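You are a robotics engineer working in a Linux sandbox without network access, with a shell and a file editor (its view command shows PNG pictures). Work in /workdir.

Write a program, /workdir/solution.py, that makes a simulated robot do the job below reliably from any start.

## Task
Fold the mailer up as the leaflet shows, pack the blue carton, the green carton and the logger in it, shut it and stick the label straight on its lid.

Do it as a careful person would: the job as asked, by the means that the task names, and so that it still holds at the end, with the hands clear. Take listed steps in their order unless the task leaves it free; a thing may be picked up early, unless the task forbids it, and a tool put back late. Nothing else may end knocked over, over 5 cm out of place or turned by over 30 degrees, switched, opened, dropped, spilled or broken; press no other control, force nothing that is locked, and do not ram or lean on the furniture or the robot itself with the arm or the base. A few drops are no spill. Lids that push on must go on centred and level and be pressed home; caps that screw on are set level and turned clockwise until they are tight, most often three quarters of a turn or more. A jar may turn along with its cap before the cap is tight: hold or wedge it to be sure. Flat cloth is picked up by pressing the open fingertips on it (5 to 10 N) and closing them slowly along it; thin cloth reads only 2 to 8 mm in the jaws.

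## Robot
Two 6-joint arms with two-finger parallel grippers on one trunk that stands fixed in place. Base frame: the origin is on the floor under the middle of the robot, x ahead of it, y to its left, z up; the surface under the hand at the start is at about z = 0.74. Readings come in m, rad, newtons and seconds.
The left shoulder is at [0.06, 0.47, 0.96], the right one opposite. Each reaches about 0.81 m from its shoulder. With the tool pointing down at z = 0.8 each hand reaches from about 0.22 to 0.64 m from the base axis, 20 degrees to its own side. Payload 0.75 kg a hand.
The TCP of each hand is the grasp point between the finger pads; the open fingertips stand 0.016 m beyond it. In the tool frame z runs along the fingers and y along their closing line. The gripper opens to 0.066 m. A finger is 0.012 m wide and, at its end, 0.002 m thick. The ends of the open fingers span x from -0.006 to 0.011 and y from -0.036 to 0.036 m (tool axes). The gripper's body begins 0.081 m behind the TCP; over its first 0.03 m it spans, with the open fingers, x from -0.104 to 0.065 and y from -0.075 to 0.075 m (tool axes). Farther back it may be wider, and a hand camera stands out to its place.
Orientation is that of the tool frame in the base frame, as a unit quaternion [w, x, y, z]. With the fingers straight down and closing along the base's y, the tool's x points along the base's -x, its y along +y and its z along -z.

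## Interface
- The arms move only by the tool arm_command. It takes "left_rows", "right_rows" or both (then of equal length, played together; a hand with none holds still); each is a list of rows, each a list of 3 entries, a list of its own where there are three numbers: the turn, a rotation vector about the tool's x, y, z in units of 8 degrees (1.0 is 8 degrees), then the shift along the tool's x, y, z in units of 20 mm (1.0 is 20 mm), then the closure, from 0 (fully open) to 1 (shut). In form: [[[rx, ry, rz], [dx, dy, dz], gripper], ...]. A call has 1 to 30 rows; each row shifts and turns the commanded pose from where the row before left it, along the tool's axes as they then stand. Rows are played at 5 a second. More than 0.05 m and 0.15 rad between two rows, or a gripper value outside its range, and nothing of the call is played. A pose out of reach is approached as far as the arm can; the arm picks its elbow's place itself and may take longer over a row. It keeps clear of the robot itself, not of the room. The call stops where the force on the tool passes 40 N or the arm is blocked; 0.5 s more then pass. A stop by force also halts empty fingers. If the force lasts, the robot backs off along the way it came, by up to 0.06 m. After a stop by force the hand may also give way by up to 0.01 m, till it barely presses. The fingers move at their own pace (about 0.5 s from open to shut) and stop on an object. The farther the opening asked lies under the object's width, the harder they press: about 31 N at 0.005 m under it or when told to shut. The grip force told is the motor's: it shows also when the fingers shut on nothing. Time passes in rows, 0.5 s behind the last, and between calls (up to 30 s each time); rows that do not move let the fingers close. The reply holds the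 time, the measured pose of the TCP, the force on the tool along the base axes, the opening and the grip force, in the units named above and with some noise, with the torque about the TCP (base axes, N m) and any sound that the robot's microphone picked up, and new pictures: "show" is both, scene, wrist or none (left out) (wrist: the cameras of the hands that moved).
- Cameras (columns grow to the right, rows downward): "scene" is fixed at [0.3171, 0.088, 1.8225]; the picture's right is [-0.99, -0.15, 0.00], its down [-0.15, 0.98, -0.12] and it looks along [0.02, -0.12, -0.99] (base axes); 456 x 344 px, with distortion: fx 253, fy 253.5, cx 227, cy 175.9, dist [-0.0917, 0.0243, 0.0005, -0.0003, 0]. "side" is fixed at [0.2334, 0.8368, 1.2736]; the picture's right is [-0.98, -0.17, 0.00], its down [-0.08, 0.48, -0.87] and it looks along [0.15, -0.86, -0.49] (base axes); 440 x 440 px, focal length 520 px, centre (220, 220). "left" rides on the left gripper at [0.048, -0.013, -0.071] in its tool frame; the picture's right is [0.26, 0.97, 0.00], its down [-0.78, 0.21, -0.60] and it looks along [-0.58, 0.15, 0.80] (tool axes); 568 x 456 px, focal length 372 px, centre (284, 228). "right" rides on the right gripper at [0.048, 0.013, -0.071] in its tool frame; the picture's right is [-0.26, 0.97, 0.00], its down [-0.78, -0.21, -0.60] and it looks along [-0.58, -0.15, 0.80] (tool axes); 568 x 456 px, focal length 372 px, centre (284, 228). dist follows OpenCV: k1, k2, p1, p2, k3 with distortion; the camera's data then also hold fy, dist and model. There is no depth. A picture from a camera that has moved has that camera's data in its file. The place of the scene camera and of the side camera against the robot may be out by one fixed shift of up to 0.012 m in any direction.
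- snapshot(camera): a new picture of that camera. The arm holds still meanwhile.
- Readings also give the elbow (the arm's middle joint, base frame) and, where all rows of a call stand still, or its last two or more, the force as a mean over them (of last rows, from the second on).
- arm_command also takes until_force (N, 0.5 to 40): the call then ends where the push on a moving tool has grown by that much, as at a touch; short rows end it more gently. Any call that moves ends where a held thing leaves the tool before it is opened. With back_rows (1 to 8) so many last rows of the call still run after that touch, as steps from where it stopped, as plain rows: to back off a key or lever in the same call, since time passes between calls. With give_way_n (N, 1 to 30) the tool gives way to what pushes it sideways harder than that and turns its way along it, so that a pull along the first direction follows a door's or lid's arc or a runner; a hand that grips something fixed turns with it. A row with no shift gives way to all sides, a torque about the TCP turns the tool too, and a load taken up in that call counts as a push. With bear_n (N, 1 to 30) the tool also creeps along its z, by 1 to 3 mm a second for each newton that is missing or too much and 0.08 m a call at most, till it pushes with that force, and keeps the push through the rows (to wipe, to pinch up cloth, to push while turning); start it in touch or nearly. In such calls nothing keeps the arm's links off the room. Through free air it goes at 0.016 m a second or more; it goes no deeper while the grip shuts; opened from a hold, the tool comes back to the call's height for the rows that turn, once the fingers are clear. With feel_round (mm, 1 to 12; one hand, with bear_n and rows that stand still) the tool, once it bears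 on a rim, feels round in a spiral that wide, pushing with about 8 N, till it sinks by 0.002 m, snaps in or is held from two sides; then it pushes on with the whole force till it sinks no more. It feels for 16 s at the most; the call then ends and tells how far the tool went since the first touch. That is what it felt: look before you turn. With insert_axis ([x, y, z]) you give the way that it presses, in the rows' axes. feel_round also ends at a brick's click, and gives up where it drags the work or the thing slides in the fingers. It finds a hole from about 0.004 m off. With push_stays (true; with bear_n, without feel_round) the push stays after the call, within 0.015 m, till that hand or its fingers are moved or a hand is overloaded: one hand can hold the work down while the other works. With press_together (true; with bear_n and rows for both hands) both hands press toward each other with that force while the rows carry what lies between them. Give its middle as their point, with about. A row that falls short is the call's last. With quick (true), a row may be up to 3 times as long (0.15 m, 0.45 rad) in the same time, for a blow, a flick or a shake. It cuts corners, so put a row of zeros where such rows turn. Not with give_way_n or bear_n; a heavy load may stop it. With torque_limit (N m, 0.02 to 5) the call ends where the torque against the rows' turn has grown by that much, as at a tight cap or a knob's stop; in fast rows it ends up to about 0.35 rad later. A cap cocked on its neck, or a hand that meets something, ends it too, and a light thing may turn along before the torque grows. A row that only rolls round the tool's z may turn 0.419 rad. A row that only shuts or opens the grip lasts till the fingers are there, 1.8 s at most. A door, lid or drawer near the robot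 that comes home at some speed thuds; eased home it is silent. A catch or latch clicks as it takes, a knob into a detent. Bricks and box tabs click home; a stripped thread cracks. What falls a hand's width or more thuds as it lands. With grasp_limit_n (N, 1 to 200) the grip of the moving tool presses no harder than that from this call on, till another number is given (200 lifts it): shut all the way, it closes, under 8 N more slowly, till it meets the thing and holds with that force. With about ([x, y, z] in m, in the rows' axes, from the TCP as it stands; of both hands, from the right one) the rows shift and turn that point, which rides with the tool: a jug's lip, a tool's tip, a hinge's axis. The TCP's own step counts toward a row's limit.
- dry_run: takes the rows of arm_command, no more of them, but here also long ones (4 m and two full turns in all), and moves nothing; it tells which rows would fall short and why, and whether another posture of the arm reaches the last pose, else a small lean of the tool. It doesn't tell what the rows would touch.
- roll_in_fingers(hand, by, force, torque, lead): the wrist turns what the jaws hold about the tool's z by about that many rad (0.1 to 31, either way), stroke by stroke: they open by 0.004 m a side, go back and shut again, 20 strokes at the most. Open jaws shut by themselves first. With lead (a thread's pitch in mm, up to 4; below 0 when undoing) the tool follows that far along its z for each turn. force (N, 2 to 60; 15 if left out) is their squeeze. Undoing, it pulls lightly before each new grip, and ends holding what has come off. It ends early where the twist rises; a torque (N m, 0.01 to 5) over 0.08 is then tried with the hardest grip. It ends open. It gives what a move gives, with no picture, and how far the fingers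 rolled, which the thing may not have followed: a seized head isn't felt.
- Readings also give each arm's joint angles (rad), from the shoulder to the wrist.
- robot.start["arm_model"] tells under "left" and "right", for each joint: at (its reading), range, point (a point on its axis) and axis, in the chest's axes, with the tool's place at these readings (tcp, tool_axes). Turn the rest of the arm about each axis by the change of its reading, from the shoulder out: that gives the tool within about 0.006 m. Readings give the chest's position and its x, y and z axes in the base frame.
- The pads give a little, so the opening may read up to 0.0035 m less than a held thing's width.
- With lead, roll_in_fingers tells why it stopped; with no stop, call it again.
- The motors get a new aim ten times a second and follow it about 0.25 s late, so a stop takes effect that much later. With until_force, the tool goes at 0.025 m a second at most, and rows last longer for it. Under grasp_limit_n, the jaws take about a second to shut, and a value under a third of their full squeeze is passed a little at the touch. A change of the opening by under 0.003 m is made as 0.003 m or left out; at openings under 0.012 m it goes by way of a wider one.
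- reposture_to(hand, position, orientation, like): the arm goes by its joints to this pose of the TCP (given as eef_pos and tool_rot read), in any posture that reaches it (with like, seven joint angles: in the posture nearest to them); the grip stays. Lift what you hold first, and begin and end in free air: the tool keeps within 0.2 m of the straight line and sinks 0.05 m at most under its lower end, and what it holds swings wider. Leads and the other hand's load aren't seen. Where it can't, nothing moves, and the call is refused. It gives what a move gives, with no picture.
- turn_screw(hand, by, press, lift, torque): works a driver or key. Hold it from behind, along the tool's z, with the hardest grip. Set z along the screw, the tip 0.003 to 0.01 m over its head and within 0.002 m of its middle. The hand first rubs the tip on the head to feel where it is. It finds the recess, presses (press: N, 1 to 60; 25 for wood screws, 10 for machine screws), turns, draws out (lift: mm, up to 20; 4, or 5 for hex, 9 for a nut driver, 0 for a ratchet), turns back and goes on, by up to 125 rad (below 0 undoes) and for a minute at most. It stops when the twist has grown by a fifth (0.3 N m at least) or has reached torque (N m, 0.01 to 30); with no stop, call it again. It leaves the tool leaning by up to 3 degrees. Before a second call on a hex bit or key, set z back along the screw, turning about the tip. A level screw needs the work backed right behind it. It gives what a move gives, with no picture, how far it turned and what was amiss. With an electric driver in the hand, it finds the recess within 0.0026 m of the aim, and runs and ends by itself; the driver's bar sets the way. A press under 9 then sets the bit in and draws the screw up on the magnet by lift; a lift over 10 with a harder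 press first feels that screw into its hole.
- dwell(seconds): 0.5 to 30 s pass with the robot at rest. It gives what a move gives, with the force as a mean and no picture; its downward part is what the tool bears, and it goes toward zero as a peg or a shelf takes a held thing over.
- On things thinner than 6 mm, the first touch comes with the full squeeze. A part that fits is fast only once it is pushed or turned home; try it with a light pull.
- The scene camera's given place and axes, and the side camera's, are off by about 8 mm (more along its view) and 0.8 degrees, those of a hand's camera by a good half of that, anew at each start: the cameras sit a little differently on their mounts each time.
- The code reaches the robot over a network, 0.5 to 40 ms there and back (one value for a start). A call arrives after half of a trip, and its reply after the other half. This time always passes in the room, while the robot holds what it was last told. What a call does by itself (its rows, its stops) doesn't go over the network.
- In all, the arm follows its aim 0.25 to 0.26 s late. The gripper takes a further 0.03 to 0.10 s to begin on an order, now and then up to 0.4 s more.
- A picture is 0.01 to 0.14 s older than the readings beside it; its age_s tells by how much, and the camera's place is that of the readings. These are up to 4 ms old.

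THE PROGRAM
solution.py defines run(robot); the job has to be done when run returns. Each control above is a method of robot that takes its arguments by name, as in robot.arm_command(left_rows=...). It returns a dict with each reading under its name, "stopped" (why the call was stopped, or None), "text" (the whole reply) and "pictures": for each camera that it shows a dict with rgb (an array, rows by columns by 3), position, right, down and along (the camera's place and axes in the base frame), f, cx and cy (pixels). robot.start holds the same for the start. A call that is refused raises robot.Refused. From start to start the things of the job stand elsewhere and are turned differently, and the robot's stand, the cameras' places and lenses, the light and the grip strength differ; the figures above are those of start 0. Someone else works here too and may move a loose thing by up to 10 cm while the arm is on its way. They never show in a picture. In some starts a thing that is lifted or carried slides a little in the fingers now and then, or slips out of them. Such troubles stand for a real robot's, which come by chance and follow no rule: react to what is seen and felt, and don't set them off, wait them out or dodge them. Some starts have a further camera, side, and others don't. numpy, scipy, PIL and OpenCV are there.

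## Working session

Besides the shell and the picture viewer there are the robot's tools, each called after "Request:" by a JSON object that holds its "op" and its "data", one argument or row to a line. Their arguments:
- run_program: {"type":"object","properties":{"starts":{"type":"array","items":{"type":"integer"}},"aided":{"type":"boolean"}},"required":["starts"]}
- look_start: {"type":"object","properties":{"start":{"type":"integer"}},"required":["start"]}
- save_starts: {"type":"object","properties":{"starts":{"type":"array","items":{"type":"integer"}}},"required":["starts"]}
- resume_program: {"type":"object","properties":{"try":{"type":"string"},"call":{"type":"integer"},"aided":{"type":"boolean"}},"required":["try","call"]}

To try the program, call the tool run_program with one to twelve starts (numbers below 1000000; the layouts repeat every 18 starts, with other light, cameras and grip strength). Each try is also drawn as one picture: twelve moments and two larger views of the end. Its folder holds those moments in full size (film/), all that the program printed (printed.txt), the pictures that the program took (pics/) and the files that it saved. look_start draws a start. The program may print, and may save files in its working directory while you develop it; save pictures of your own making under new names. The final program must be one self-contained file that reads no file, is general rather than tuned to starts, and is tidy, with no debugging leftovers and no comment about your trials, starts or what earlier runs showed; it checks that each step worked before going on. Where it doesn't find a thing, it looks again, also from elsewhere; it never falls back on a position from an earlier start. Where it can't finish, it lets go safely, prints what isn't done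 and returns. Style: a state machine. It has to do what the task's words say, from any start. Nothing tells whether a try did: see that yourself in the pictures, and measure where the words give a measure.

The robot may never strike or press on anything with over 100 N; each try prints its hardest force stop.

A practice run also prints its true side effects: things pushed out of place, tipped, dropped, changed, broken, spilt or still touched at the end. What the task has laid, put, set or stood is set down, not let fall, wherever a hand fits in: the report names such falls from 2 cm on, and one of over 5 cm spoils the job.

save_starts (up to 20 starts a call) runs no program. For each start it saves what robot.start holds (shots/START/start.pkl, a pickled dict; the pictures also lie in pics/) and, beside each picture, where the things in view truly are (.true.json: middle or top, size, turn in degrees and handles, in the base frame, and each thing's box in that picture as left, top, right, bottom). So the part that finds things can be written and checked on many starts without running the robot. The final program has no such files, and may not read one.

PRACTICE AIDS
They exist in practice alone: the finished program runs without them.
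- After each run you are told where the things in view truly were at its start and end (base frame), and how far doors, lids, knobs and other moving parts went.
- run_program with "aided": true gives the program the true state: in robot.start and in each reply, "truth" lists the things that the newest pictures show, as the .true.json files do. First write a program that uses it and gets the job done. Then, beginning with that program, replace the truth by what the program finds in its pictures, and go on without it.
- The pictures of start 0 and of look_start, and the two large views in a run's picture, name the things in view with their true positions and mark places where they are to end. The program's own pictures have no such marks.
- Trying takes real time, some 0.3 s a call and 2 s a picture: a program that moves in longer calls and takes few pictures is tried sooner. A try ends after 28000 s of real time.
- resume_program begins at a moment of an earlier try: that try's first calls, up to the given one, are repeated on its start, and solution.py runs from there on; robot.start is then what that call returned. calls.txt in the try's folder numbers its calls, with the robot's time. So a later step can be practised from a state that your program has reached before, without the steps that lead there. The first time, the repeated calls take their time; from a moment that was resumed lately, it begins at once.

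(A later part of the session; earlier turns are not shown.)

```bash
cd /workdir; ls; ls dev; wc -l dev/p*.py dev/devjob2.py; ls runs | tail -20
```

```text
__pycache__
b.sh
ck.sh
dev
mk.sh
mkx.sh
pics
runs
shots
solution.py
start0
v
base.py
cal.py
cam.py
chk.py
crop.py
devjob.py
devjob2.py
e1.py
e10.py
e11.py
e12.py
e13.py
e14.py
e15.py
e16.py
e17.py
e18.py
e19.py
e2.py
e20.py
e21.py
e22.py
e23.py
e24.py
e25.py
e26.py
e27.py
e28.py
e29.py
e3.py
e30.py
e31.py
e32.py
e33.py
e34.py
e35.py
e36.py
e37.py
e38.py
e39.py
e4.py
e40.py
e41.py
e5.py
e6.py
e7.py
e8.py
e9.py
exp0.py
exp1.py
exp2.py
fit.py
mock.py
mock2.py
model.py
mont.py
mot.py
p1_base.py
p1_old.py
p2_arm.py
p2_old.py
p3_old.py
p3_see.py
p4_plan.py
p5_job.py
p6_run.py
sub.py
t1.py
t10.py
t11.py
t12.py
t13.py
t14.py
t15.py
t16.py
t17.py
t18.py
t19.py
t2.py
t20.py
t21.py
t22.py
t23.py
t24.py
t25.py
t26.py
t27.py
t3.py
t4.py
t5.py
t6.py
t7.py
t8.py
t9.py
util.py
x1.py
   141 dev/p1_base.py
   124 dev/p1_old.py
   239 dev/p2_arm.py
   189 dev/p2_old.py
   256 dev/p3_old.py
   272 dev/p3_see.py
    99 dev/p4_plan.py
   453 dev/p5_job.py
   245 dev/p6_run.py
   104 dev/devjob2.py
  2122 total
057_start17
058_start17
059_start17
060_start17
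061_start17
062_start17
063_start17
064_start17
065_start17
066_start17
067_start1
067_start17
068_start0
068_start1
068_start10
068_start12
068_start3
068_start5
068_start8
068_start9
```

```bash
cd /workdir; cat dev/p1_base.py dev/p2_arm.py
```

```text
import re
from collections import namedtuple
from functools import partial

import cv2
import numpy as np
from scipy.optimize import least_squares
from scipy.spatial.transform import Rotation

HANDS = ('left', 'right')
SIDE = {'left': 1, 'right': -1}
OTHER = {'left': 'right', 'right': 'left'}
X, Y, Z = np.eye(3)
DOWN = np.diag([-1.0, 1.0, -1.0])
TABLE = 0.74
CARD = 0.0028
OPEN = 0.066
TIP = 0.016
CELL = 0.005
FIRST_CELL = np.array([0.15, -0.6])


class Setback(Exception):
    """An attempt at a step has to be broken off."""


class Trouble(Exception):
    """A step did not work and cannot be mended."""


# ---------------------------------------------------------------- geometry

def unit(v):
    v = np.asarray(v, float)
    return v / np.linalg.norm(v)


def from_rotvec(v):
    return cv2.Rodrigues(np.asarray(v, float))[0]


def to_rotvec(R):
    return Rotation.from_matrix(R).as_rotvec()


def from_quat(q):
    return Rotation.from_quat([q[1], q[2], q[3], q[0]]).as_matrix()


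def rot(axis, degrees):
    return from_rotvec(unit(axis) * np.radians(degrees))


def frame(z, y):
    """Tool orientation with the fingers along z and the closing line as near to y as it can be."""
    z = unit(z)
    y = unit(np.asarray(y, float) - z * np.dot(y, z))
    return np.column_stack([np.cross(y, z), y, z])


def wrap(degrees, period=360.0):
    return (degrees + period / 2) % period - period / 2


def mm(*values):
    return np.array(values, float) / 1000


def cos_sin(degrees):
    return np.cos(np.radians(degrees)), np.sin(np.radians(degrees))


def origin(place):
    """The point on the table under a place, which is (x, y, yaw in degrees)."""
    return np.array([place[0], place[1], TABLE])


# ---------------------------------------------------------------- the blank

def make_blank():
    """Each panel's parent, a point and the axis of its crease, and its outline on the flat blank.

    The mailer's frame has u toward the lid, v to the left and its origin under the middle of the floor.
    """
    def mirrored(half):
        return half + [(u, -v) for u, v in reversed(half)]

    panels = {
        'floor': (None, (0, 0), (0, 1), mirrored([(-54, 95.8), (54, 95.8)])),
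        'front': ('floor', (-54, 0), (0, 1),
                  mirrored([(-54, 92.4), (-108.8, 92.4), (-108.8, 12), (-101, 8.5), (-98, 3)])),
        'back': ('floor', (54, 0), (0, -1), mirrored([(54, 92.4), (108.9, 92.4)])),
        'lid': ('back', (108.9, 0), (0, -1), mirrored([(108.9, 84.4), (214.3, 84.4)])),
        'tuck': ('lid', (214.3, 0), (0, -1),
                 mirrored([(214.3, 80), (240, 80), (249, 78), (256, 73), (261, 66), (263, 58)]))}
    ear = [(56.8, 92.4), (56.8, 138), (61, 142), (91, 142), (105.3, 118), (107, 92.4)]
    wing = [(112, 84.4), (114, 93), (121, 104), (137, 119), (156.5, 130), (191, 130), (207, 84.4)]
    inner = [(51, 157.4), (48.5, 210.6), (38, 210.6), (36.5, 213.4), (20, 213.4), (18.5, 210.6)]
    for side, s in SIDE.items():
        for name, parent, v, outline in (
                ('back ear', 'back', 92.4, ear),
                ('front ear', 'front', 92.4, [(-u, v) for u, v in ear]),
                ('wing', 'lid', 84.4, wing),
                ('outer', 'floor', 95.8, [(-55, 95.8), (55, 95.8), (55, 150.8), (-55, 150.8)]),
                ('top', side + ' outer', 150.8, [(-51, 150.8), (51, 150.8), (51, 157.4), (-51, 157.4)]),
                ('inner', side + ' top', 157.4, inner + [(-u, v) for u, v in reversed(inner)])):
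            panels[side + ' ' + name] = (parent, (0, s * v), (s, 0), [(u, s * v) for u, v in outline])
    half = CARD * 500
    return {name: (parent, mm(*point, half), np.array([*axis, 0.0]), np.array([mm(u, v, half) for u, v in outline]))
            for name, (parent, point, axis, outline) in panels.items()}


BLANK = make_blank()


def panel_poses(angles):
    """Turn and shift that take each panel from the flat blank to its place, for crease angles in degrees."""
    poses = {'floor': (np.eye(3), np.zeros(3))}
    for name, (parent, point, axis, _) in BLANK.items():
        if parent:
            R, t = poses[parent]
            fold = from_rotvec(axis * np.radians(angles.get(name, 0.0)))
            poses[name] = (R @ fold, t + R @ (point - fold @ point))
    return poses


def outline_samples(outline, step=0.005):
    """Points along an outline, and its counter-clockwise direction at each."""
    ahead = np.roll(outline, -1, 0)
    sense = np.sign(np.cross(outline, ahead)[:, 2].sum())
    points, directions = [], []
    for a, b in zip(outline, ahead):
        count = max(1, round(np.linalg.norm(b - a) / step))
        points += [a + (b - a) * (i + 0.5) / count for i in range(count)]
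        directions += [unit(b - a) * sense] * count
    return np.array(points), np.array(directions)


SAMPLES = {name: outline_samples(panel[3]) for name, panel in BLANK.items()}


# ---------------------------------------------------------------- the arms

JOINTS = [0, 1, 3, 4, 5, 6]
FRICTION = mm(2.2, 1.5, 7.2, 1.8, 2.8, 1.8)     # rad by which a joint trails its command
LOADED = mm(0.0, 1.65, 0.0, 0.0, 0.0, 0.0)      # more of that for each N m of the arm's weight
SAG = mm(0.0, 2.2, 2.0, 4.0, 2.5, 1.0)          # rad by which a joint yields to each N m of that weight
STIFFNESS = np.array([80.0, 250, 200, 70, 60, 12])     # N m for each rad
NO_PUSH = np.zeros(3)

Pose = namedtuple('Pose', 'p R opening push', defaults=[NO_PUSH])


class Arm:
    """Kinematics of one arm, its calibration, and an estimate of the command that it holds."""

    def __init__(self, start, hand):
        model, chest = start['arm_model'][hand], np.array(start['chest position'])
        self.hand = hand
        self.at = np.array(model['at'])[JOINTS]
        self.range = np.array(model['range'])[JOINTS]
        self.points = np.array(model['point'])[JOINTS] + chest
        self.axes = np.array([unit(model['axis'][i]) for i in JOINTS])
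        self.tcp = np.array(model['tcp']) + chest
        self.tool = Rotation.from_matrix(np.array(model['tool_axes']).T).as_matrix()
        self.offset = np.zeros(6)
        along = unit([-0.578, SIDE[hand] * 0.153, 0.8016])
        right = unit(np.cross(along, Z))
        self.mount = (np.column_stack([right, np.cross(along, right), along]), mm(48, -SIDE[hand] * 12.7, -72))
        self.read(start)
        self.restart()
        self.opening = self.width

    def chain(self, q):
        R, t, points, axes = np.eye(3), np.zeros(3), [], []
        for point, axis, angle in zip(self.points, self.axes, q - self.at):
            points.append(R @ point + t)
            axes.append(R @ axis)
            turn = from_rotvec(axis * angle)
            t = t + R @ (point - turn @ point)
            R = R @ turn
        return R @ self.tcp + t, R @ self.tool, np.array(points), np.array(axes)

    def solve(self, p, R, q):
        """Joint angles near q that give the pose, and by how much they miss it."""
        for _ in range(60):
            p0, R0, points, axes = self.chain(q)
            error = np.r_[p - p0, 0.2 * to_rotvec(R @ R0.T)]
            if np.linalg.norm(error) < 2e-5:
                break
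            J = np.vstack([np.cross(axes, p0 - points).T, 0.2 * axes.T])
            step = J.T @ np.linalg.solve(J @ J.T + 1e-5 * np.eye(6), error)
            q = np.clip(q + step * min(1.0, 0.3 / np.abs(step).max()), self.range[:, 0], self.range[:, 1])
        return q, np.linalg.norm(error)

    def posture(self, p, R):
        """Joint angles, elbow up, for any number of poses, and the distance from the shoulder to the wrist."""
        upper, lower, hand = 0.3059, 0.3, 0.2
        reach = p - hand * R[..., 2] - self.points[1]
        span = np.linalg.norm(reach, axis=-1)
        level = np.hypot(reach[..., 0], reach[..., 1])
        out = reach * [1, 1, 0] / level[..., None]
        rise = np.arctan2(reach[..., 2], level) + np.arccos(np.clip((upper ** 2 + span ** 2 - lower ** 2) / (2 * upper * span), -1, 1))
        bend = np.arccos(np.clip((span ** 2 - upper ** 2 - lower ** 2) / (2 * upper * lower), -1, 1))
        forearm = out * np.cos(rise - bend)[..., None] + Z * np.sin(rise - bend)[..., None]
        axis = np.cross(forearm, R[..., 2])

        def turn(a, b, about):
            return -SIDE[self.hand] * np.arctan2((np.cross(a, b) * about).sum(-1), (a * b).sum(-1))

        return np.stack([turn(X, out, Z), 1.3734 - rise, bend + 0.1974, turn(np.cross(Z, out), axis, forearm),
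                         np.arccos((forearm * R[..., 2]).sum(-1)), turn(axis, R[..., 1], R[..., 2])], -1), span

    def strain(self, p, R):
        """How near poses are to what the arm can do: under 0 is at ease, 1 is at a limit."""
        q, span = self.posture(p, R)
        return np.max([(span - 0.568) / 0.022, (0.19 - span) / 0.04, (0.42 - q[..., 4]) / 0.16, (q[..., 4] - 2.0) / 0.15,
                       (np.abs(q[..., 3]) - 2.5) / 0.35, (np.abs(q[..., 5]) - 2.75) / 0.2], 0)

    def raised(self, p, R, height):
        """The position lifted to the height, and drawn toward the shoulder as far as that takes."""
        p = np.array([p[0], p[1], max(p[2], height)])
        while self.posture(p, R)[1] > 0.58:
            p -= 0.003 * unit((p - 0.2 * R[:, 2] - self.points[1]) * [1, 1, 0])
        return p

    def softness(self, q):
        """How far each joint sags, and how far it trails."""
        p, R, points, axes = self.chain(q)
        weights = ((1, 7.8, (points[1] + 2 * points[2]) / 3), (2, 7.4, (points[2] + points[4]) / 2),
                   (5, 8.8, 0.6 * points[4] + 0.4 * p - 0.01 * R[:, 0]))
        load = sum(w * np.cross(axes, c - points)[:, 2] * (np.arange(6) <= last) for last, w, c in weights)
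        return SAG * load, FRICTION + LOADED * np.abs(load)

    def restart(self):
        """After a stop, the command lies where the arm is."""
        self.aim, self.wound, self.command = self.q, self.q, self.q + self.softness(self.q)[0]
        self.lean, self.push, self.trust, self.planted = np.zeros(6), NO_PUSH, 0, False

    def read(self, reply):
        hand = self.hand
        self.q = self.solve(np.array(reply[hand + '_eef_pos']), from_quat(reply[hand + '_tool_rot']),
                            np.array(reply[hand + '_joint angles'])[JOINTS])[0]
        self.width = reply[hand + '_gripper_width']
        self.force = np.array(reply[hand + '_wrist_force'])

    def pose(self):
        """Where the tool truly is."""
        return self.chain(self.q + self.offset)[:2]

    def aimed(self):
        """Where the tool was last sent."""
        return self.chain(self.aim + self.offset)[:2]

    def camera(self, q):
        p, R = self.chain(q + self.offset)[:2]
        return R @ self.mount[0], p + R @ self.mount[1]

    def settle(self, before):
        """After a move through free air, the joints' friction tells where the command must lie."""
        sag, friction = self.softness(self.q)
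        self.trust += 1
        lag = self.command - sag - self.q
        sliding = (np.abs(self.q - before) > 0.002) & (np.abs(self.lean) > 0.9)
        lag += max(0.3, 1 / self.trust) * (np.where(sliding, self.lean * friction, np.clip(lag, -friction, friction)) - lag)
        self.command = self.q + sag + lag

    def rows(self, poses):
        """Rows that take the true tool through the poses, led ahead by the joints' friction, sag and push."""
        q, wound, lean, command, rows, plan = self.aim, self.wound, self.lean, self.command, [], []
        p0, R0 = self.chain(command)[:2]
        for p, R, opening, push in poses:
            q, miss = self.solve(p, R, q + self.offset)
            if miss > 0.002:
                raise Setback(f'the {self.hand} hand cannot reach {np.round(p, 3)}')
            points, axes = self.chain(q)[2:]
            q = q - self.offset
            goal = q + np.cross(axes, p + TIP * R[:, 2] - points) @ push / STIFFNESS
            wound, lean = goal, lean if self.planted else np.clip(lean + (goal - wound) / 0.0008, -1, 1)
            sag, friction = self.softness(q)
            ahead = wound + lean * friction + sag
            p1, R1 = self.chain(ahead)[:2]
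            excess = max(1.0, np.linalg.norm(p1 - p0) / 0.046, np.linalg.norm(to_rotvec(R0.T @ R1)) / 0.14)
            command = command + (ahead - command) / excess
            p1, R1 = self.chain(command)[:2]
            rows.append([(to_rotvec(R0.T @ R1) / np.radians(8)).tolist(), (R0.T @ (p1 - p0) / 0.02).tolist(),
                         float(np.clip(1 - opening / OPEN, 0, 1))])
            plan.append((q, wound, command, lean, push))
            p0, R0 = p1, R1
        return rows, plan


class Body:
    """Both arms and the cameras."""

    def __init__(self, robot):
        self.robot = robot
        self.arms = {hand: Arm(robot.start, hand) for hand in HANDS}
        self.fixed = {name: camera_pose(picture) for name, picture in robot.start['pictures'].items()
                      if name not in HANDS}
        self.reply = robot.start

    def take(self, reply):
        self.reply = reply
        for arm in self.arms.values():
            arm.read(reply)

    def move(self, ways, step=0.025, turn=0.11, touching=False, rest=0, **options):
        """Take the hands, in step, through their waypoints: position, orientation, opening and, if any, push."""
        poses = {hand: [] for hand in ways}
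        now = {hand: (*self.arms[hand].aimed(), self.arms[hand].opening, self.arms[hand].push) for hand in ways}
        for k in range(max(len(way) for way in ways.values())):
            goal = {hand: [a if b is None else b for a, b in zip(now[hand], (*way[min(k, len(way) - 1)], NO_PUSH))]
                    for hand, way in ways.items()}
            turns = {hand: to_rotvec(goal[hand][1] @ now[hand][1].T) for hand in ways}
            count = max(1, *(int(np.ceil(max(np.linalg.norm(goal[hand][0] - now[hand][0]) / step,
                                             np.linalg.norm(goal[hand][3] - now[hand][3]) / 4,
                                             np.linalg.norm(turns[hand]) / turn) - 0.1)) for hand in ways))
            for hand in ways:
                (p0, R0, w0, f0), (p1, _, w1, f1) = now[hand], goal[hand]
                poses[hand] += [(p0 + (p1 - p0) * t, from_rotvec(turns[hand] * t) @ R0, w0 + (w1 - w0) * t, f0 + (f1 - f0) * t)
                                for t in np.arange(1, count + 1) / count]
            now = goal
        return self.play({hand: way + way[-1:] * rest for hand, way in poses.items()}, touching, options)

    def travel(self, goals, height):
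        """Take the hands up to the height, over to their goals by the joints, and down."""
        ways = {}
        for hand, goal in goals.items():
            arm = self.arms[hand]
            p, R = arm.aimed()
            start = arm.solve(arm.raised(p, R, height), R, arm.aim + arm.offset)[0]
            above = arm.raised(goal.p, goal.R, height)
            end = arm.solve(above, goal.R, arm.posture(above, goal.R)[0])[0]
            way = [arm.chain(start + (end - start) * t)[:2] for t in np.linspace(0, 1, 9)]
            ways[hand] = [Pose(arm.raised(p, R, height - 0.01), R, arm.opening if k == 0 else goal.opening)
                          for k, (p, R) in enumerate(way)] + [goal]
        return self.move(ways, step=0.03, turn=0.12)

    def play(self, poses, touching, options):
        """Send one row for each pose; go on where a call only ended because a flap gave way between the jaws."""
        while poses:
            plans = {hand: self.arms[hand].rows(way[:30]) for hand, way in poses.items()}
            before = {hand: self.arms[hand].q for hand in poses}
            self.take(self.robot.arm_command(**{hand + '_rows': plan[0] for hand, plan in plans.items()}, show='none', **options))
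            stopped = self.reply['stopped']
            done = min(30, *(len(way) for way in poses.values()))
            gave = re.search(r'row (\d+).*held thing left', self.reply['text']) if touching else None
            if gave:
                done = min(done, int(gave[1]))
            for hand, way in poses.items():
                arm = self.arms[hand]
                arm.aim, arm.wound, arm.command, arm.lean, arm.push = plans[hand][1][done - 1]
                arm.last, arm.opening = way[done - 1], way[done - 1][2]
            if stopped or 'out of reach' in self.reply['text']:
                pressing = {hand: [arm.last] * 2 for hand, arm in self.arms.items() if arm.planted}
                for hand in HANDS if stopped else poses:
                    self.arms[hand].restart()
                if not gave or (pressing and not self.play(pressing, False, {})):
                    return False
                for hand in pressing:
                    self.arms[hand].planted = True
                done -= done > 1
            elif not touching and done == max(len(way) for way in poses.values()):
                for hand in poses:
                    if not self.arms[hand].push.any():
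                        self.arms[hand].settle(before[hand])
            poses = {hand: way[done:] for hand, way in poses.items() if way[done:]}
        return True

    def look(self, name):
        """A new picture, with the camera's calibrated pose."""
        picture = prepare(self.robot.snapshot(camera=name)['pictures'][name])
        picture['name'] = name
        if name in HANDS:
            picture['q'] = self.arms[name].q
        picture['pose'] = self.arms[name].camera(picture['q']) if name in HANDS else self.fixed[name]
        return picture
```

```bash
cd /workdir; cat dev/p3_see.py dev/p4_plan.py
```

```text
# ---------------------------------------------------------------- seeing

def camera_pose(picture):
    return np.column_stack([picture['right'], picture['down'], picture['along']]), np.array(picture['position'], float)


def project(picture, pose, points):
    """Pixels of points, for a camera whose axes and place are given in the points' frame."""
    local = (points - pose[1]) @ pose[0]
    depth = np.maximum(local[..., 2], 0.01)
    x, y = local[..., 0] / depth, local[..., 1] / depth
    if 'dist' in picture:
        k1, k2, p1, p2, k3 = picture['dist']
        r = np.minimum(x * x + y * y, 2.0)
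        x, y = x * k + 2 * p1 * x * y + p2 * (r + 2 * x * x), y * k + p1 * (r + 2 * y * y) + 2 * p2 * x * y
    return np.stack([picture['f'] * x + picture['cx'], picture.get('fy', picture['f']) * y + picture['cy']], -1) - 0.5


def sample(image, pixels, outside=None):
    shape = pixels.shape[:-1]
    grid = pixels.reshape(-1, shape[-1], 2).astype(np.float32)
    border = dict(borderMode=cv2.BORDER_REPLICATE) if outside is None else dict(borderValue=outside)
    return cv2.remap(image, grid[..., 0], grid[..., 1], cv2.INTER_LINEAR, **border).reshape(*shape, *image.shape[2:])


def prepare(picture):
    """Add the smoothed colours and the masks of the card and of the table top."""
    smooth = cv2.GaussianBlur(picture['rgb'].astype(np.float32), (0, 0), 0.8)
    r, g, b = cv2.split(smooth)
    greenish = (g - r) / (g + r + 8)
    card = (greenish > 0.14) & (b > 0.5 * g) & (b < 1.15 * g)
    table = (g > 70) & (g > 0.93 * r) & (greenish < 0.14) & (b < 0.85 * g)
    return dict(picture, smooth=smooth, red=r, card=card.astype(np.float32), table=table.astype(np.float32))


def seen_from(place, pose):
    """A camera's pose in the frame of a thing that lies on the table at place = (x, y, yaw)."""
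    R = rot(Z, place[2])
    return R.T @ pose[0], R.T @ (pose[1] - [place[0], place[1], TABLE])


def nudged(pose, shift, degrees):
    return from_rotvec(np.radians(degrees)) @ pose[0], pose[1] + shift


def silhouette(picture, pose, angles, names):
    """Outline points of the named panels that should show against the background, with pixels and normals."""
    poses = panel_poses(angles)
    height, width = picture['red'].shape
    mask = np.zeros((height, width), np.uint8)
    for name, (R, t) in poses.items():
        outline = BLANK[name][3] @ R.T + t
        if ((outline - pose[1]) @ pose[0][:, 2]).min() > 0.012:
            cv2.fillPoly(mask, [np.round(project(picture, pose, outline) * 8).astype(np.int32)], 1, shift=3)
    found, pixels, normals = [], [], []
    for name in names:
        R, t = poses[name]
        flat, direction = SAMPLES[name]
        points = flat @ R.T + t
        pixel = project(picture, pose, points)
        along, outward, upward = (project(picture, pose, points + 1e-4 * d @ R.T) - pixel
                                  for d in (direction, np.cross(direction, Z), Z))
        normal = along[:, ::-1] * [-1, 1] / (np.linalg.norm(along, axis=1, keepdims=True) + 1e-12)
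        normal *= np.sign((normal * outward).sum(1, keepdims=True))
        flat = flat + Z * CARD / 2 * np.sign((normal * upward).sum(1, keepdims=True))
        pixel = project(picture, pose, flat @ R.T + t)
        keep = (pixel > 3).all(1) & (pixel < [width - 4, height - 4]).all(1)
        keep &= (points - pose[1]) @ pose[0][:, 2] > 0.03
        keep &= sample(mask, pixel[:, None] + normal[:, None] * np.array([[2.5], [5], [9]])).max(1) == 0
        found.append((name, flat[keep]))
        pixels.append(pixel[keep])
        normals.append(normal[keep])
    return found, np.vstack(pixels), np.vstack(normals)


def find_edges(picture, pixels, normals, reach):
    """Distance along each normal to the step from card to table, and whether there is one."""
    offsets = np.arange(-reach - 8, reach + 8.1, 0.5)
    lines = pixels[:, None] + normals[:, None] * offsets[:, None]
    red, card, table = (sample(picture[key], lines) for key in ('red', 'card', 'table'))
    k = np.arange(16, len(offsets) - 16)
    rise = (red[:, k + 2] - red[:, k - 2]) / (red[:, k + 2] + red[:, k - 2] + 200)
    inside = np.maximum.reduce([card[:, k - 6], card[:, k - 11], card[:, k - 16]]) > 0.5
    score = rise * (inside & (table[:, k + 6] > 0.5) & (rise > 0.03)) * (1 - 0.5 * (offsets[k] / (reach + 1)) ** 2)
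    i, j = np.arange(len(pixels)), np.clip(score.argmax(1), 1, len(k) - 2)
    a, b, c = rise[i, j - 1], rise[i, j], rise[i, j + 1]
    return offsets[k][j] + 0.5 * np.clip(0.5 * (a - c) / np.minimum(a - 2 * b + c, -1e-6), -1, 1), score[i, j] > 0


def fit_outline(pictures, model, size, reaches, names=tuple(BLANK), extra=None, x=None):
    """Fit the mailer's outline to the pictures.

    model(x) gives the cameras' poses in the mailer's frame and the crease angles; x is in units of its
    own expected spread. Returns x, its covariance and the number of matching edge points in each picture.
    """
    x = np.zeros(size) if x is None else x
    for reach in reaches:
        poses, angles = model(x)
        matches = []
        for picture, pose in zip(pictures, poses):
            found, pixels, normals = silhouette(picture, pose, angles, names)
            shift, good = find_edges(picture, pixels, normals, reach) if len(pixels) else (np.zeros(0), np.zeros(0, bool))
            matches.append((found, (pixels + normals * shift[:, None])[good], normals[good], good))

        def misfit(x):
            poses, angles = model(x)
            panels = panel_poses(angles)
            out = []
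            for picture, pose, (found, targets, normals, good) in zip(pictures, poses, matches):
                points = np.vstack([flat @ panels[name][0].T + panels[name][1] for name, flat in found])[good]
                out.append(((project(picture, pose, points) - targets) * normals).sum(1))
            return np.concatenate(out + ([extra(x)] if extra else []))

        r = misfit(x)
        J = np.stack([(misfit(x + 1e-3 * e) - r) / 1e-3 for e in np.eye(size)], 1)
        step = np.zeros(size)
        for scale in (reach, reach / 2, reach / 3, reach / 4):
            weight = 1 / (1 + ((r + J @ step) / scale) ** 2) ** 2 / max(2.0, reach / 2) ** 2
            H = J.T @ (J * weight[:, None]) + np.eye(size)
            step = -np.linalg.solve(H, J.T @ (weight * r) + x)
        x = x + step
    parts = np.split(np.abs(r + J @ step) < 1.5, np.cumsum([len(match[1]) for match in matches]))
    return x, np.linalg.inv(H), [int(part.sum()) for part in parts[:len(pictures)]]


def find_flat_blank(picture):
    """Place of the flat blank in a picture from above, and the share of it that shows."""
    step = 0.004
    xs, ys = np.arange(-0.1, 0.8, step), np.arange(-0.55, 0.55, step)
    pixels = project(picture, picture['pose'], np.stack(np.meshgrid(xs, ys, [TABLE + CARD], indexing='ij'), -1)[:, :, 0])
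    evidence = sample(picture['card'] - picture['table'], pixels, 0)
    best = (-np.inf, None, 0)
    for yaw in range(-60, 61, 3):
        shape = np.zeros((141, 141), np.uint8)
        for panel in BLANK.values():
            cv2.fillPoly(shape, [np.round(((panel[3] @ rot(Z, yaw).T)[:, 1::-1] / step + 70) * 8).astype(np.int32)], 1, shift=3)
        score = cv2.matchTemplate(evidence, (2.0 * shape - cv2.dilate(shape, np.ones((11, 11)))).astype(np.float32), cv2.TM_CCORR)
        i, j = np.unravel_index(score.argmax(), score.shape)
        if score[i, j] > best[0]:
            best = (score[i, j], np.array([xs[i + 70], ys[j + 70], yaw]), (evidence[i:i + 141, j:j + 141][shape > 0] > 0).mean())
    return best[1], best[2]


def align_camera(picture, place):
    """Pose of an uncalibrated camera in the frame of the flat blank, and the number of edge points that match."""
    pose = seen_from(place, picture['pose'])
    found, _, normals = silhouette(picture, pose, {}, tuple(BLANK))
    if len(normals) < 20:
        return pose, 0
    points = np.vstack([flat for _, flat in found])
    turns = np.stack(np.meshgrid(*[np.arange(-6, 6.1, 1.0)] * 2, np.arange(-6, 6.1, 2.0)), -1).reshape(-1, 3) @ pose[0].T
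    pixels = np.array([project(picture, nudged(pose, 0, turn), points) for turn in turns])
    evidence = picture['card'] - picture['table']
    score = sum(sample(evidence, pixels - d * normals, 0) - sample(evidence, pixels + d * normals, 0) for d in (4, 9))
    pose = nudged(pose, 0, turns[score.sum(1).argmax()])
    x, _, counts = fit_outline([picture], lambda x: ([nudged(pose, x[:3] * 0.015, x[3:] * 3)], {}), 6, (20, 14, 9, 5, 3))
    return nudged(pose, x[:3] * 0.015, x[3:] * 3), counts[0]


def fingertip_outline():
    points, directions = [], []
    for s in (-1, 1):
        a, b, c, d = np.array([mm(7.5, 34, 16), mm(-2.9, 34, 16), mm(-13.5, 36.9, -14), mm(13.2, 49.6, -14)]) * [1, s, 1]
        for start, end, count in ((d, a + mm(0, s * 1.2, 0), 14), (a, b, 8), (b, c, 14)):
            points.append(start + (end - start) * np.linspace(0.12, 0.88, count)[:, None])
            directions.append(np.tile((end - start) * s, (count, 1)))
    return np.vstack(points), np.vstack(directions)


def find_fingertips(arm, pictures):
    """The open fingers stay dark in all pictures: their outline tells how the camera sits on the hand."""
    picture = pictures[0]
    bright = np.max([p['smooth'][..., 1] for p in pictures], 0)
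    R, p = arm.mount
    points, directions = fingertip_outline()

    def outline(shift):
        pixels = project(picture, (R, p + shift), points)
        along = project(picture, (R, p + shift), points + 1e-3 * directions) - pixels
        return pixels, along[:, ::-1] * [-1, 1] / np.linalg.norm(along, axis=1, keepdims=True)

    shifts = np.stack(np.meshgrid(*[np.arange(-0.0165, 0.017, 0.0015)] * 3), -1).reshape(-1, 3)
    pixels, normals = project(picture, (R, p), points - shifts[:, None]), outline(0)[1]
    level = np.log(bright + 30)
    shift = shifts[np.clip(sample(level, pixels + 4 * normals) - sample(level, pixels - 4 * normals), -0.4, 0.4).mean(1).argmax()]
    for reach in (10, 6, 3):
        pixels, normals = outline(shift)
        offsets = np.arange(-reach, reach + 0.1, 0.25)
        lines = pixels[:, None] + normals[:, None] * offsets[:, None]
        rise = sample(bright, lines + normals[:, None]) - sample(bright, lines - normals[:, None])
        targets, normals = pixels + normals * offsets[rise.argmax(1)][:, None], normals * (rise.max(1, keepdims=True) > 10)
        shift = least_squares(lambda s: ((outline(s)[0] - targets) * normals).sum(1), shift, loss='soft_l1', x_scale=0.001).x
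    return shift, lambda mount: ((project(picture, mount, points) - targets) * normals).sum(1)


def calibrate(body, pictures, place):
    """Joint offsets, camera mounts and the blank's place, from pictures of the flat blank."""
    aligned = [(picture, *align_camera(picture, place)) for picture in pictures]
    aligned = [(picture, pose) for picture, pose, count in aligned if count > 60]
    if any(sum(picture['name'] == hand for picture, _ in aligned) < 3 for hand in HANDS):
        return None
    tips = {hand: find_fingertips(body.arms[hand], [p for p in pictures if p['name'] == hand]) for hand in HANDS}
    joint_spread = np.radians([1.2, 0.6, 0.6, 2.5, 1.5, 2.0])

    def unpack(x):
        arms = {}
        for hand, part in zip(HANDS, (x[3:15], x[15:27])):
            arms[hand] = (part[:6] * joint_spread, nudged(body.arms[hand].mount, part[6:9] * 0.006, part[9:] * 0.4))
        return place + x[:3] * [0.02, 0.02, 3], arms

    def misfit(x):
        where, arms = unpack(x)
        out = [x] + [tips[hand][1](arms[hand][1]) / 2 for hand in HANDS]
        for picture, seen in aligned:
            if picture['name'] in HANDS:
                offset, mount = arms[picture['name']]
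                p, R = body.arms[picture['name']].chain(picture['q'] + offset)[:2]
                pose, spread = seen_from(where, (R @ mount[0], p + R @ mount[1])), (0.001, 0.001, 0.004)
            else:
                pose, spread = seen_from(where, picture['pose']), (0.01, 0.01, 0.02)
            turn = seen[0] @ pose[0].T
            out += [(pose[1] - turn.T @ seen[1]) / spread[0] / 1.5, (pose[1] - seen[1]) / spread[1] / 1.5, to_rotvec(turn) / spread[2]]
        return np.concatenate(out)

    x = np.zeros(27)
    x[9:12], x[21:24] = (tips[hand][0] / 0.006 for hand in HANDS)
    x = least_squares(misfit, x, max_nfev=10).x
    where, arms = unpack(least_squares(misfit, x, loss='soft_l1', max_nfev=20).x)
    for hand in HANDS:
        body.arms[hand].offset, body.arms[hand].mount = arms[hand]
    for picture, _ in aligned:
        if picture['name'] not in HANDS:
            def model(x):
                return [seen_from(where, nudged(picture['pose'], x[:3] * 0.008, x[3:] * 0.8))], {}
            x = fit_outline([picture], model, 6, (10, 6, 4, 3, 3))[0]
            body.fixed[picture['name']] = nudged(picture['pose'], x[:3] * 0.008, x[3:] * 0.8)
    return where


def fit_mailer(pictures, place, angles, free=(), reaches=(14, 9, 5, 3, 3), names=tuple(BLANK), spread=(0.008, 0.008, 3), slack=10.0):
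    """Refine the mailer's place and the free crease angles; also their spreads and the matching edge points."""
    count = len(free)

    def unpack(x):
        return place + x[:3] * spread, {**angles, **{name: angles.get(name, 0.0) + slack * d for name, d in zip(free, x[3:])}}

    def model(x):
        where, folded = unpack(x)
        return [seen_from(where, nudged(picture['pose'], part[:3] * 0.001, part[3:] * (0.25 if picture['name'] in HANDS else 0.03)))
                for picture, part in zip(pictures, x[3 + count:].reshape(-1, 6))], folded

    x, covariance, counts = fit_outline(pictures, model, 3 + count + 6 * len(pictures), reaches, names)
    return (*unpack(x), dict(zip(free, slack * np.sqrt(np.diag(covariance)[3:]))), counts)


def table_cells(height=0.0):
    xs, ys = FIRST_CELL[0] + CELL * np.arange(140), FIRST_CELL[1] + CELL * np.arange(240)
    return np.stack(np.meshgrid(xs, ys, [TABLE + height], indexing='ij'), -1)[:, :, 0]


def find_taken(pictures):
    """The cells of the table that no picture shows as bare top or as card."""
    cells = table_cells()
    free = cells[..., 0] < 0.255
    for picture in pictures:
        bare = cv2.morphologyEx(picture['card'] + picture['table'], cv2.MORPH_CLOSE, np.ones((3, 3)))
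        seen = sample(bare, project(picture, picture['pose'], cells), 0) > 0.5
        free |= cv2.morphologyEx(seen.astype(np.uint8), cv2.MORPH_OPEN, cv2.getStructuringElement(cv2.MORPH_ELLIPSE, (15, 15))) > 0
    return cv2.morphologyEx((~free).astype(np.uint8), cv2.MORPH_OPEN, np.ones((5, 5))) > 0


# ---------------------------------------------------------------- planning

def reach_to(hand, at, tilt, opening=0.0, finger=0, push=(0, 0, 0)):
    """A hand's pose in a thing's frame, from millimetres, degrees and newtons.

    at is the place of one fingertip (finger 1 or -1) or of the middle between them (0). tilt is the lean to
    the hand's own side, the lean toward the robot, the spin about the fingers and, if any, a further swing
    toward the robot. v counts toward the hand's own side, so the same numbers serve both hands.
    """
    mirror = np.diag([1.0, SIDE[hand], 1.0])
    outward, back, spin, swing = (*tilt, 0)[:4]
    R = mirror @ rot(Y, -swing) @ rot(X, -outward) @ rot(Y, -back) @ DOWN @ rot(Z, spin) @ mirror
    tip = mm(2.3, SIDE[hand] * finger * (opening / 2 + 1), TIP * 1000)
    return Pose(mirror @ mm(*at) - R @ tip, R, opening / 1000, mirror @ push)


def placed(pose, place):
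    """A pose in the frame of a thing at that place, given in the base frame."""
    R = rot(Z, place[2])
    return Pose(origin(place) + R @ pose.p, R @ pose.R, pose.opening, R @ pose.push)


def shifted(pose, *shift):
    return Pose(pose.p + mm(*shift), pose.R, pose.opening)


def turned(pose, point, turn):
    return Pose(point + turn @ (pose.p - point), turn @ pose.R, pose.opening, turn @ pose.push)


def hand_points(opening):
    """Points on the fingers, the gripper's body and its two cameras, in the tool frame."""
    def grid(xs, ys, zs):
        return np.stack(np.meshgrid(xs, ys, zs), -1).reshape(-1, 3)

    half = opening * 500
    fingers = [grid(xs, (-half - thick, half + thick), z)
               for xs, thick, z in (((-3, 8), 2, 16), ((-14, 13), 16, -14), ((-26, 20), 32, -50))]
    return np.vstack(fingers + [grid((-35, 20), np.linspace(-75, 75, 7), (-81, -108, -135)),
                                grid((-108, -70), (-25, 25), (-84, -135)), grid(65, (-28, 28), (-71, -111)),
                                grid((-35, 35), (-35, 35), (-180, -230))]) / 1000


def card_points(angles):
    return np.vstack([SAMPLES[name][0][::3] @ R.T + t for name, (R, t) in panel_poses(angles).items()])


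class Room:
    """What stands round the mailer: how far a point is from it, and where on the table a step fits in."""

    def __init__(self, arms, taken, label):
        cells = table_cells()
        tall = taken & (np.linalg.norm(cells[..., :2] - label[:2], axis=-1) < 0.14)
        self.arms = arms
        self.layers = [(TABLE + height, CELL * cv2.distanceTransform((~mask).astype(np.uint8), cv2.DIST_L2, 5))
                       for height, mask in ((0.042, taken), (0.078, tall), (0.13, taken & (cells[..., 0] > 0.62)))]

    def gap(self, points, cells=True):
        shape = np.array(self.layers[0][1].shape)
        i, j = np.moveaxis(np.clip(np.round((points[..., :2] - FIRST_CELL) / CELL).astype(int), 0, shape - 1), -1, 0)
        stand = np.maximum(points[..., 0] - 0.19, points[..., 2] - 0.84)
        return np.min([stand] + [np.maximum(distance[i, j], points[..., 2] - top) for top, distance in self.layers if cells], 0)

    def cost(self, poses, places, angles=None, cells=True):
        """For each place, how badly the hands' poses and the mailer fit there: 0 is at ease, 1 is at a limit."""
        places = np.atleast_2d(places)
        turns = Rotation.from_rotvec(np.radians(places[:, 2:]) * Z).as_matrix()
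        shifts = np.column_stack([places[:, :2], np.full(len(places), TABLE)])[:, None]

        def spread(points):
            return points @ turns.transpose(0, 2, 1) + shifts

        points = np.vstack([hand_points(pose.opening) @ pose.R.T + pose.p for _, pose in poses])
        points = points[points[:, 2] < 0.15]
        points = points[np.unique(np.round(points / 0.008), axis=0, return_index=True)[1]]
        costs = [np.zeros(len(places)), (0.02 - self.gap(spread(points), cells).min(1, initial=1)) / 0.015]
        if angles is not None:
            costs.append((0.018 - self.gap(spread(card_points(angles))).min(1)) / 0.014)
        for hand, arm in self.arms.items():
            own = [pose for name, pose in poses if name == hand]
            if own:
                p, R = np.array([pose.p for pose in own]), np.array([pose.R for pose in own])
                costs.append(arm.strain(spread(p), turns[:, None] @ R).max(1))
        return np.max(costs, 0)

    def choose(self, rehearsals, place, angles):
        """Which of the rehearsed acts to do, and where: in this place if one fits, else in the nearest that fits well."""
        here = [self.cost(poses, place, angles)[0] + 10 * (place[0] < 0.31) for poses in rehearsals]
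        if min(here) < 0.6:
            return np.argmin(here), place
        places = np.stack(np.meshgrid(np.arange(0.32, 0.47, 0.01), np.arange(-0.1, 0.17, 0.01), np.arange(-40, 41, 10)), -1).reshape(-1, 3)
        costs = np.array([np.concatenate([self.cost(poses, part, angles) for part in np.array_split(places, 16)]) for poses in rehearsals])
        if min(here) < costs.min() + 0.25:
            return np.argmin(here), place
        way = np.linalg.norm((places - place) / [0.1, 0.1, 60], axis=1)
        k, i = np.unravel_index(np.argmin(4 * costs + 0.4 * way + np.abs(places[:, 2]) / 60), costs.shape)
        return k, places[i]
```

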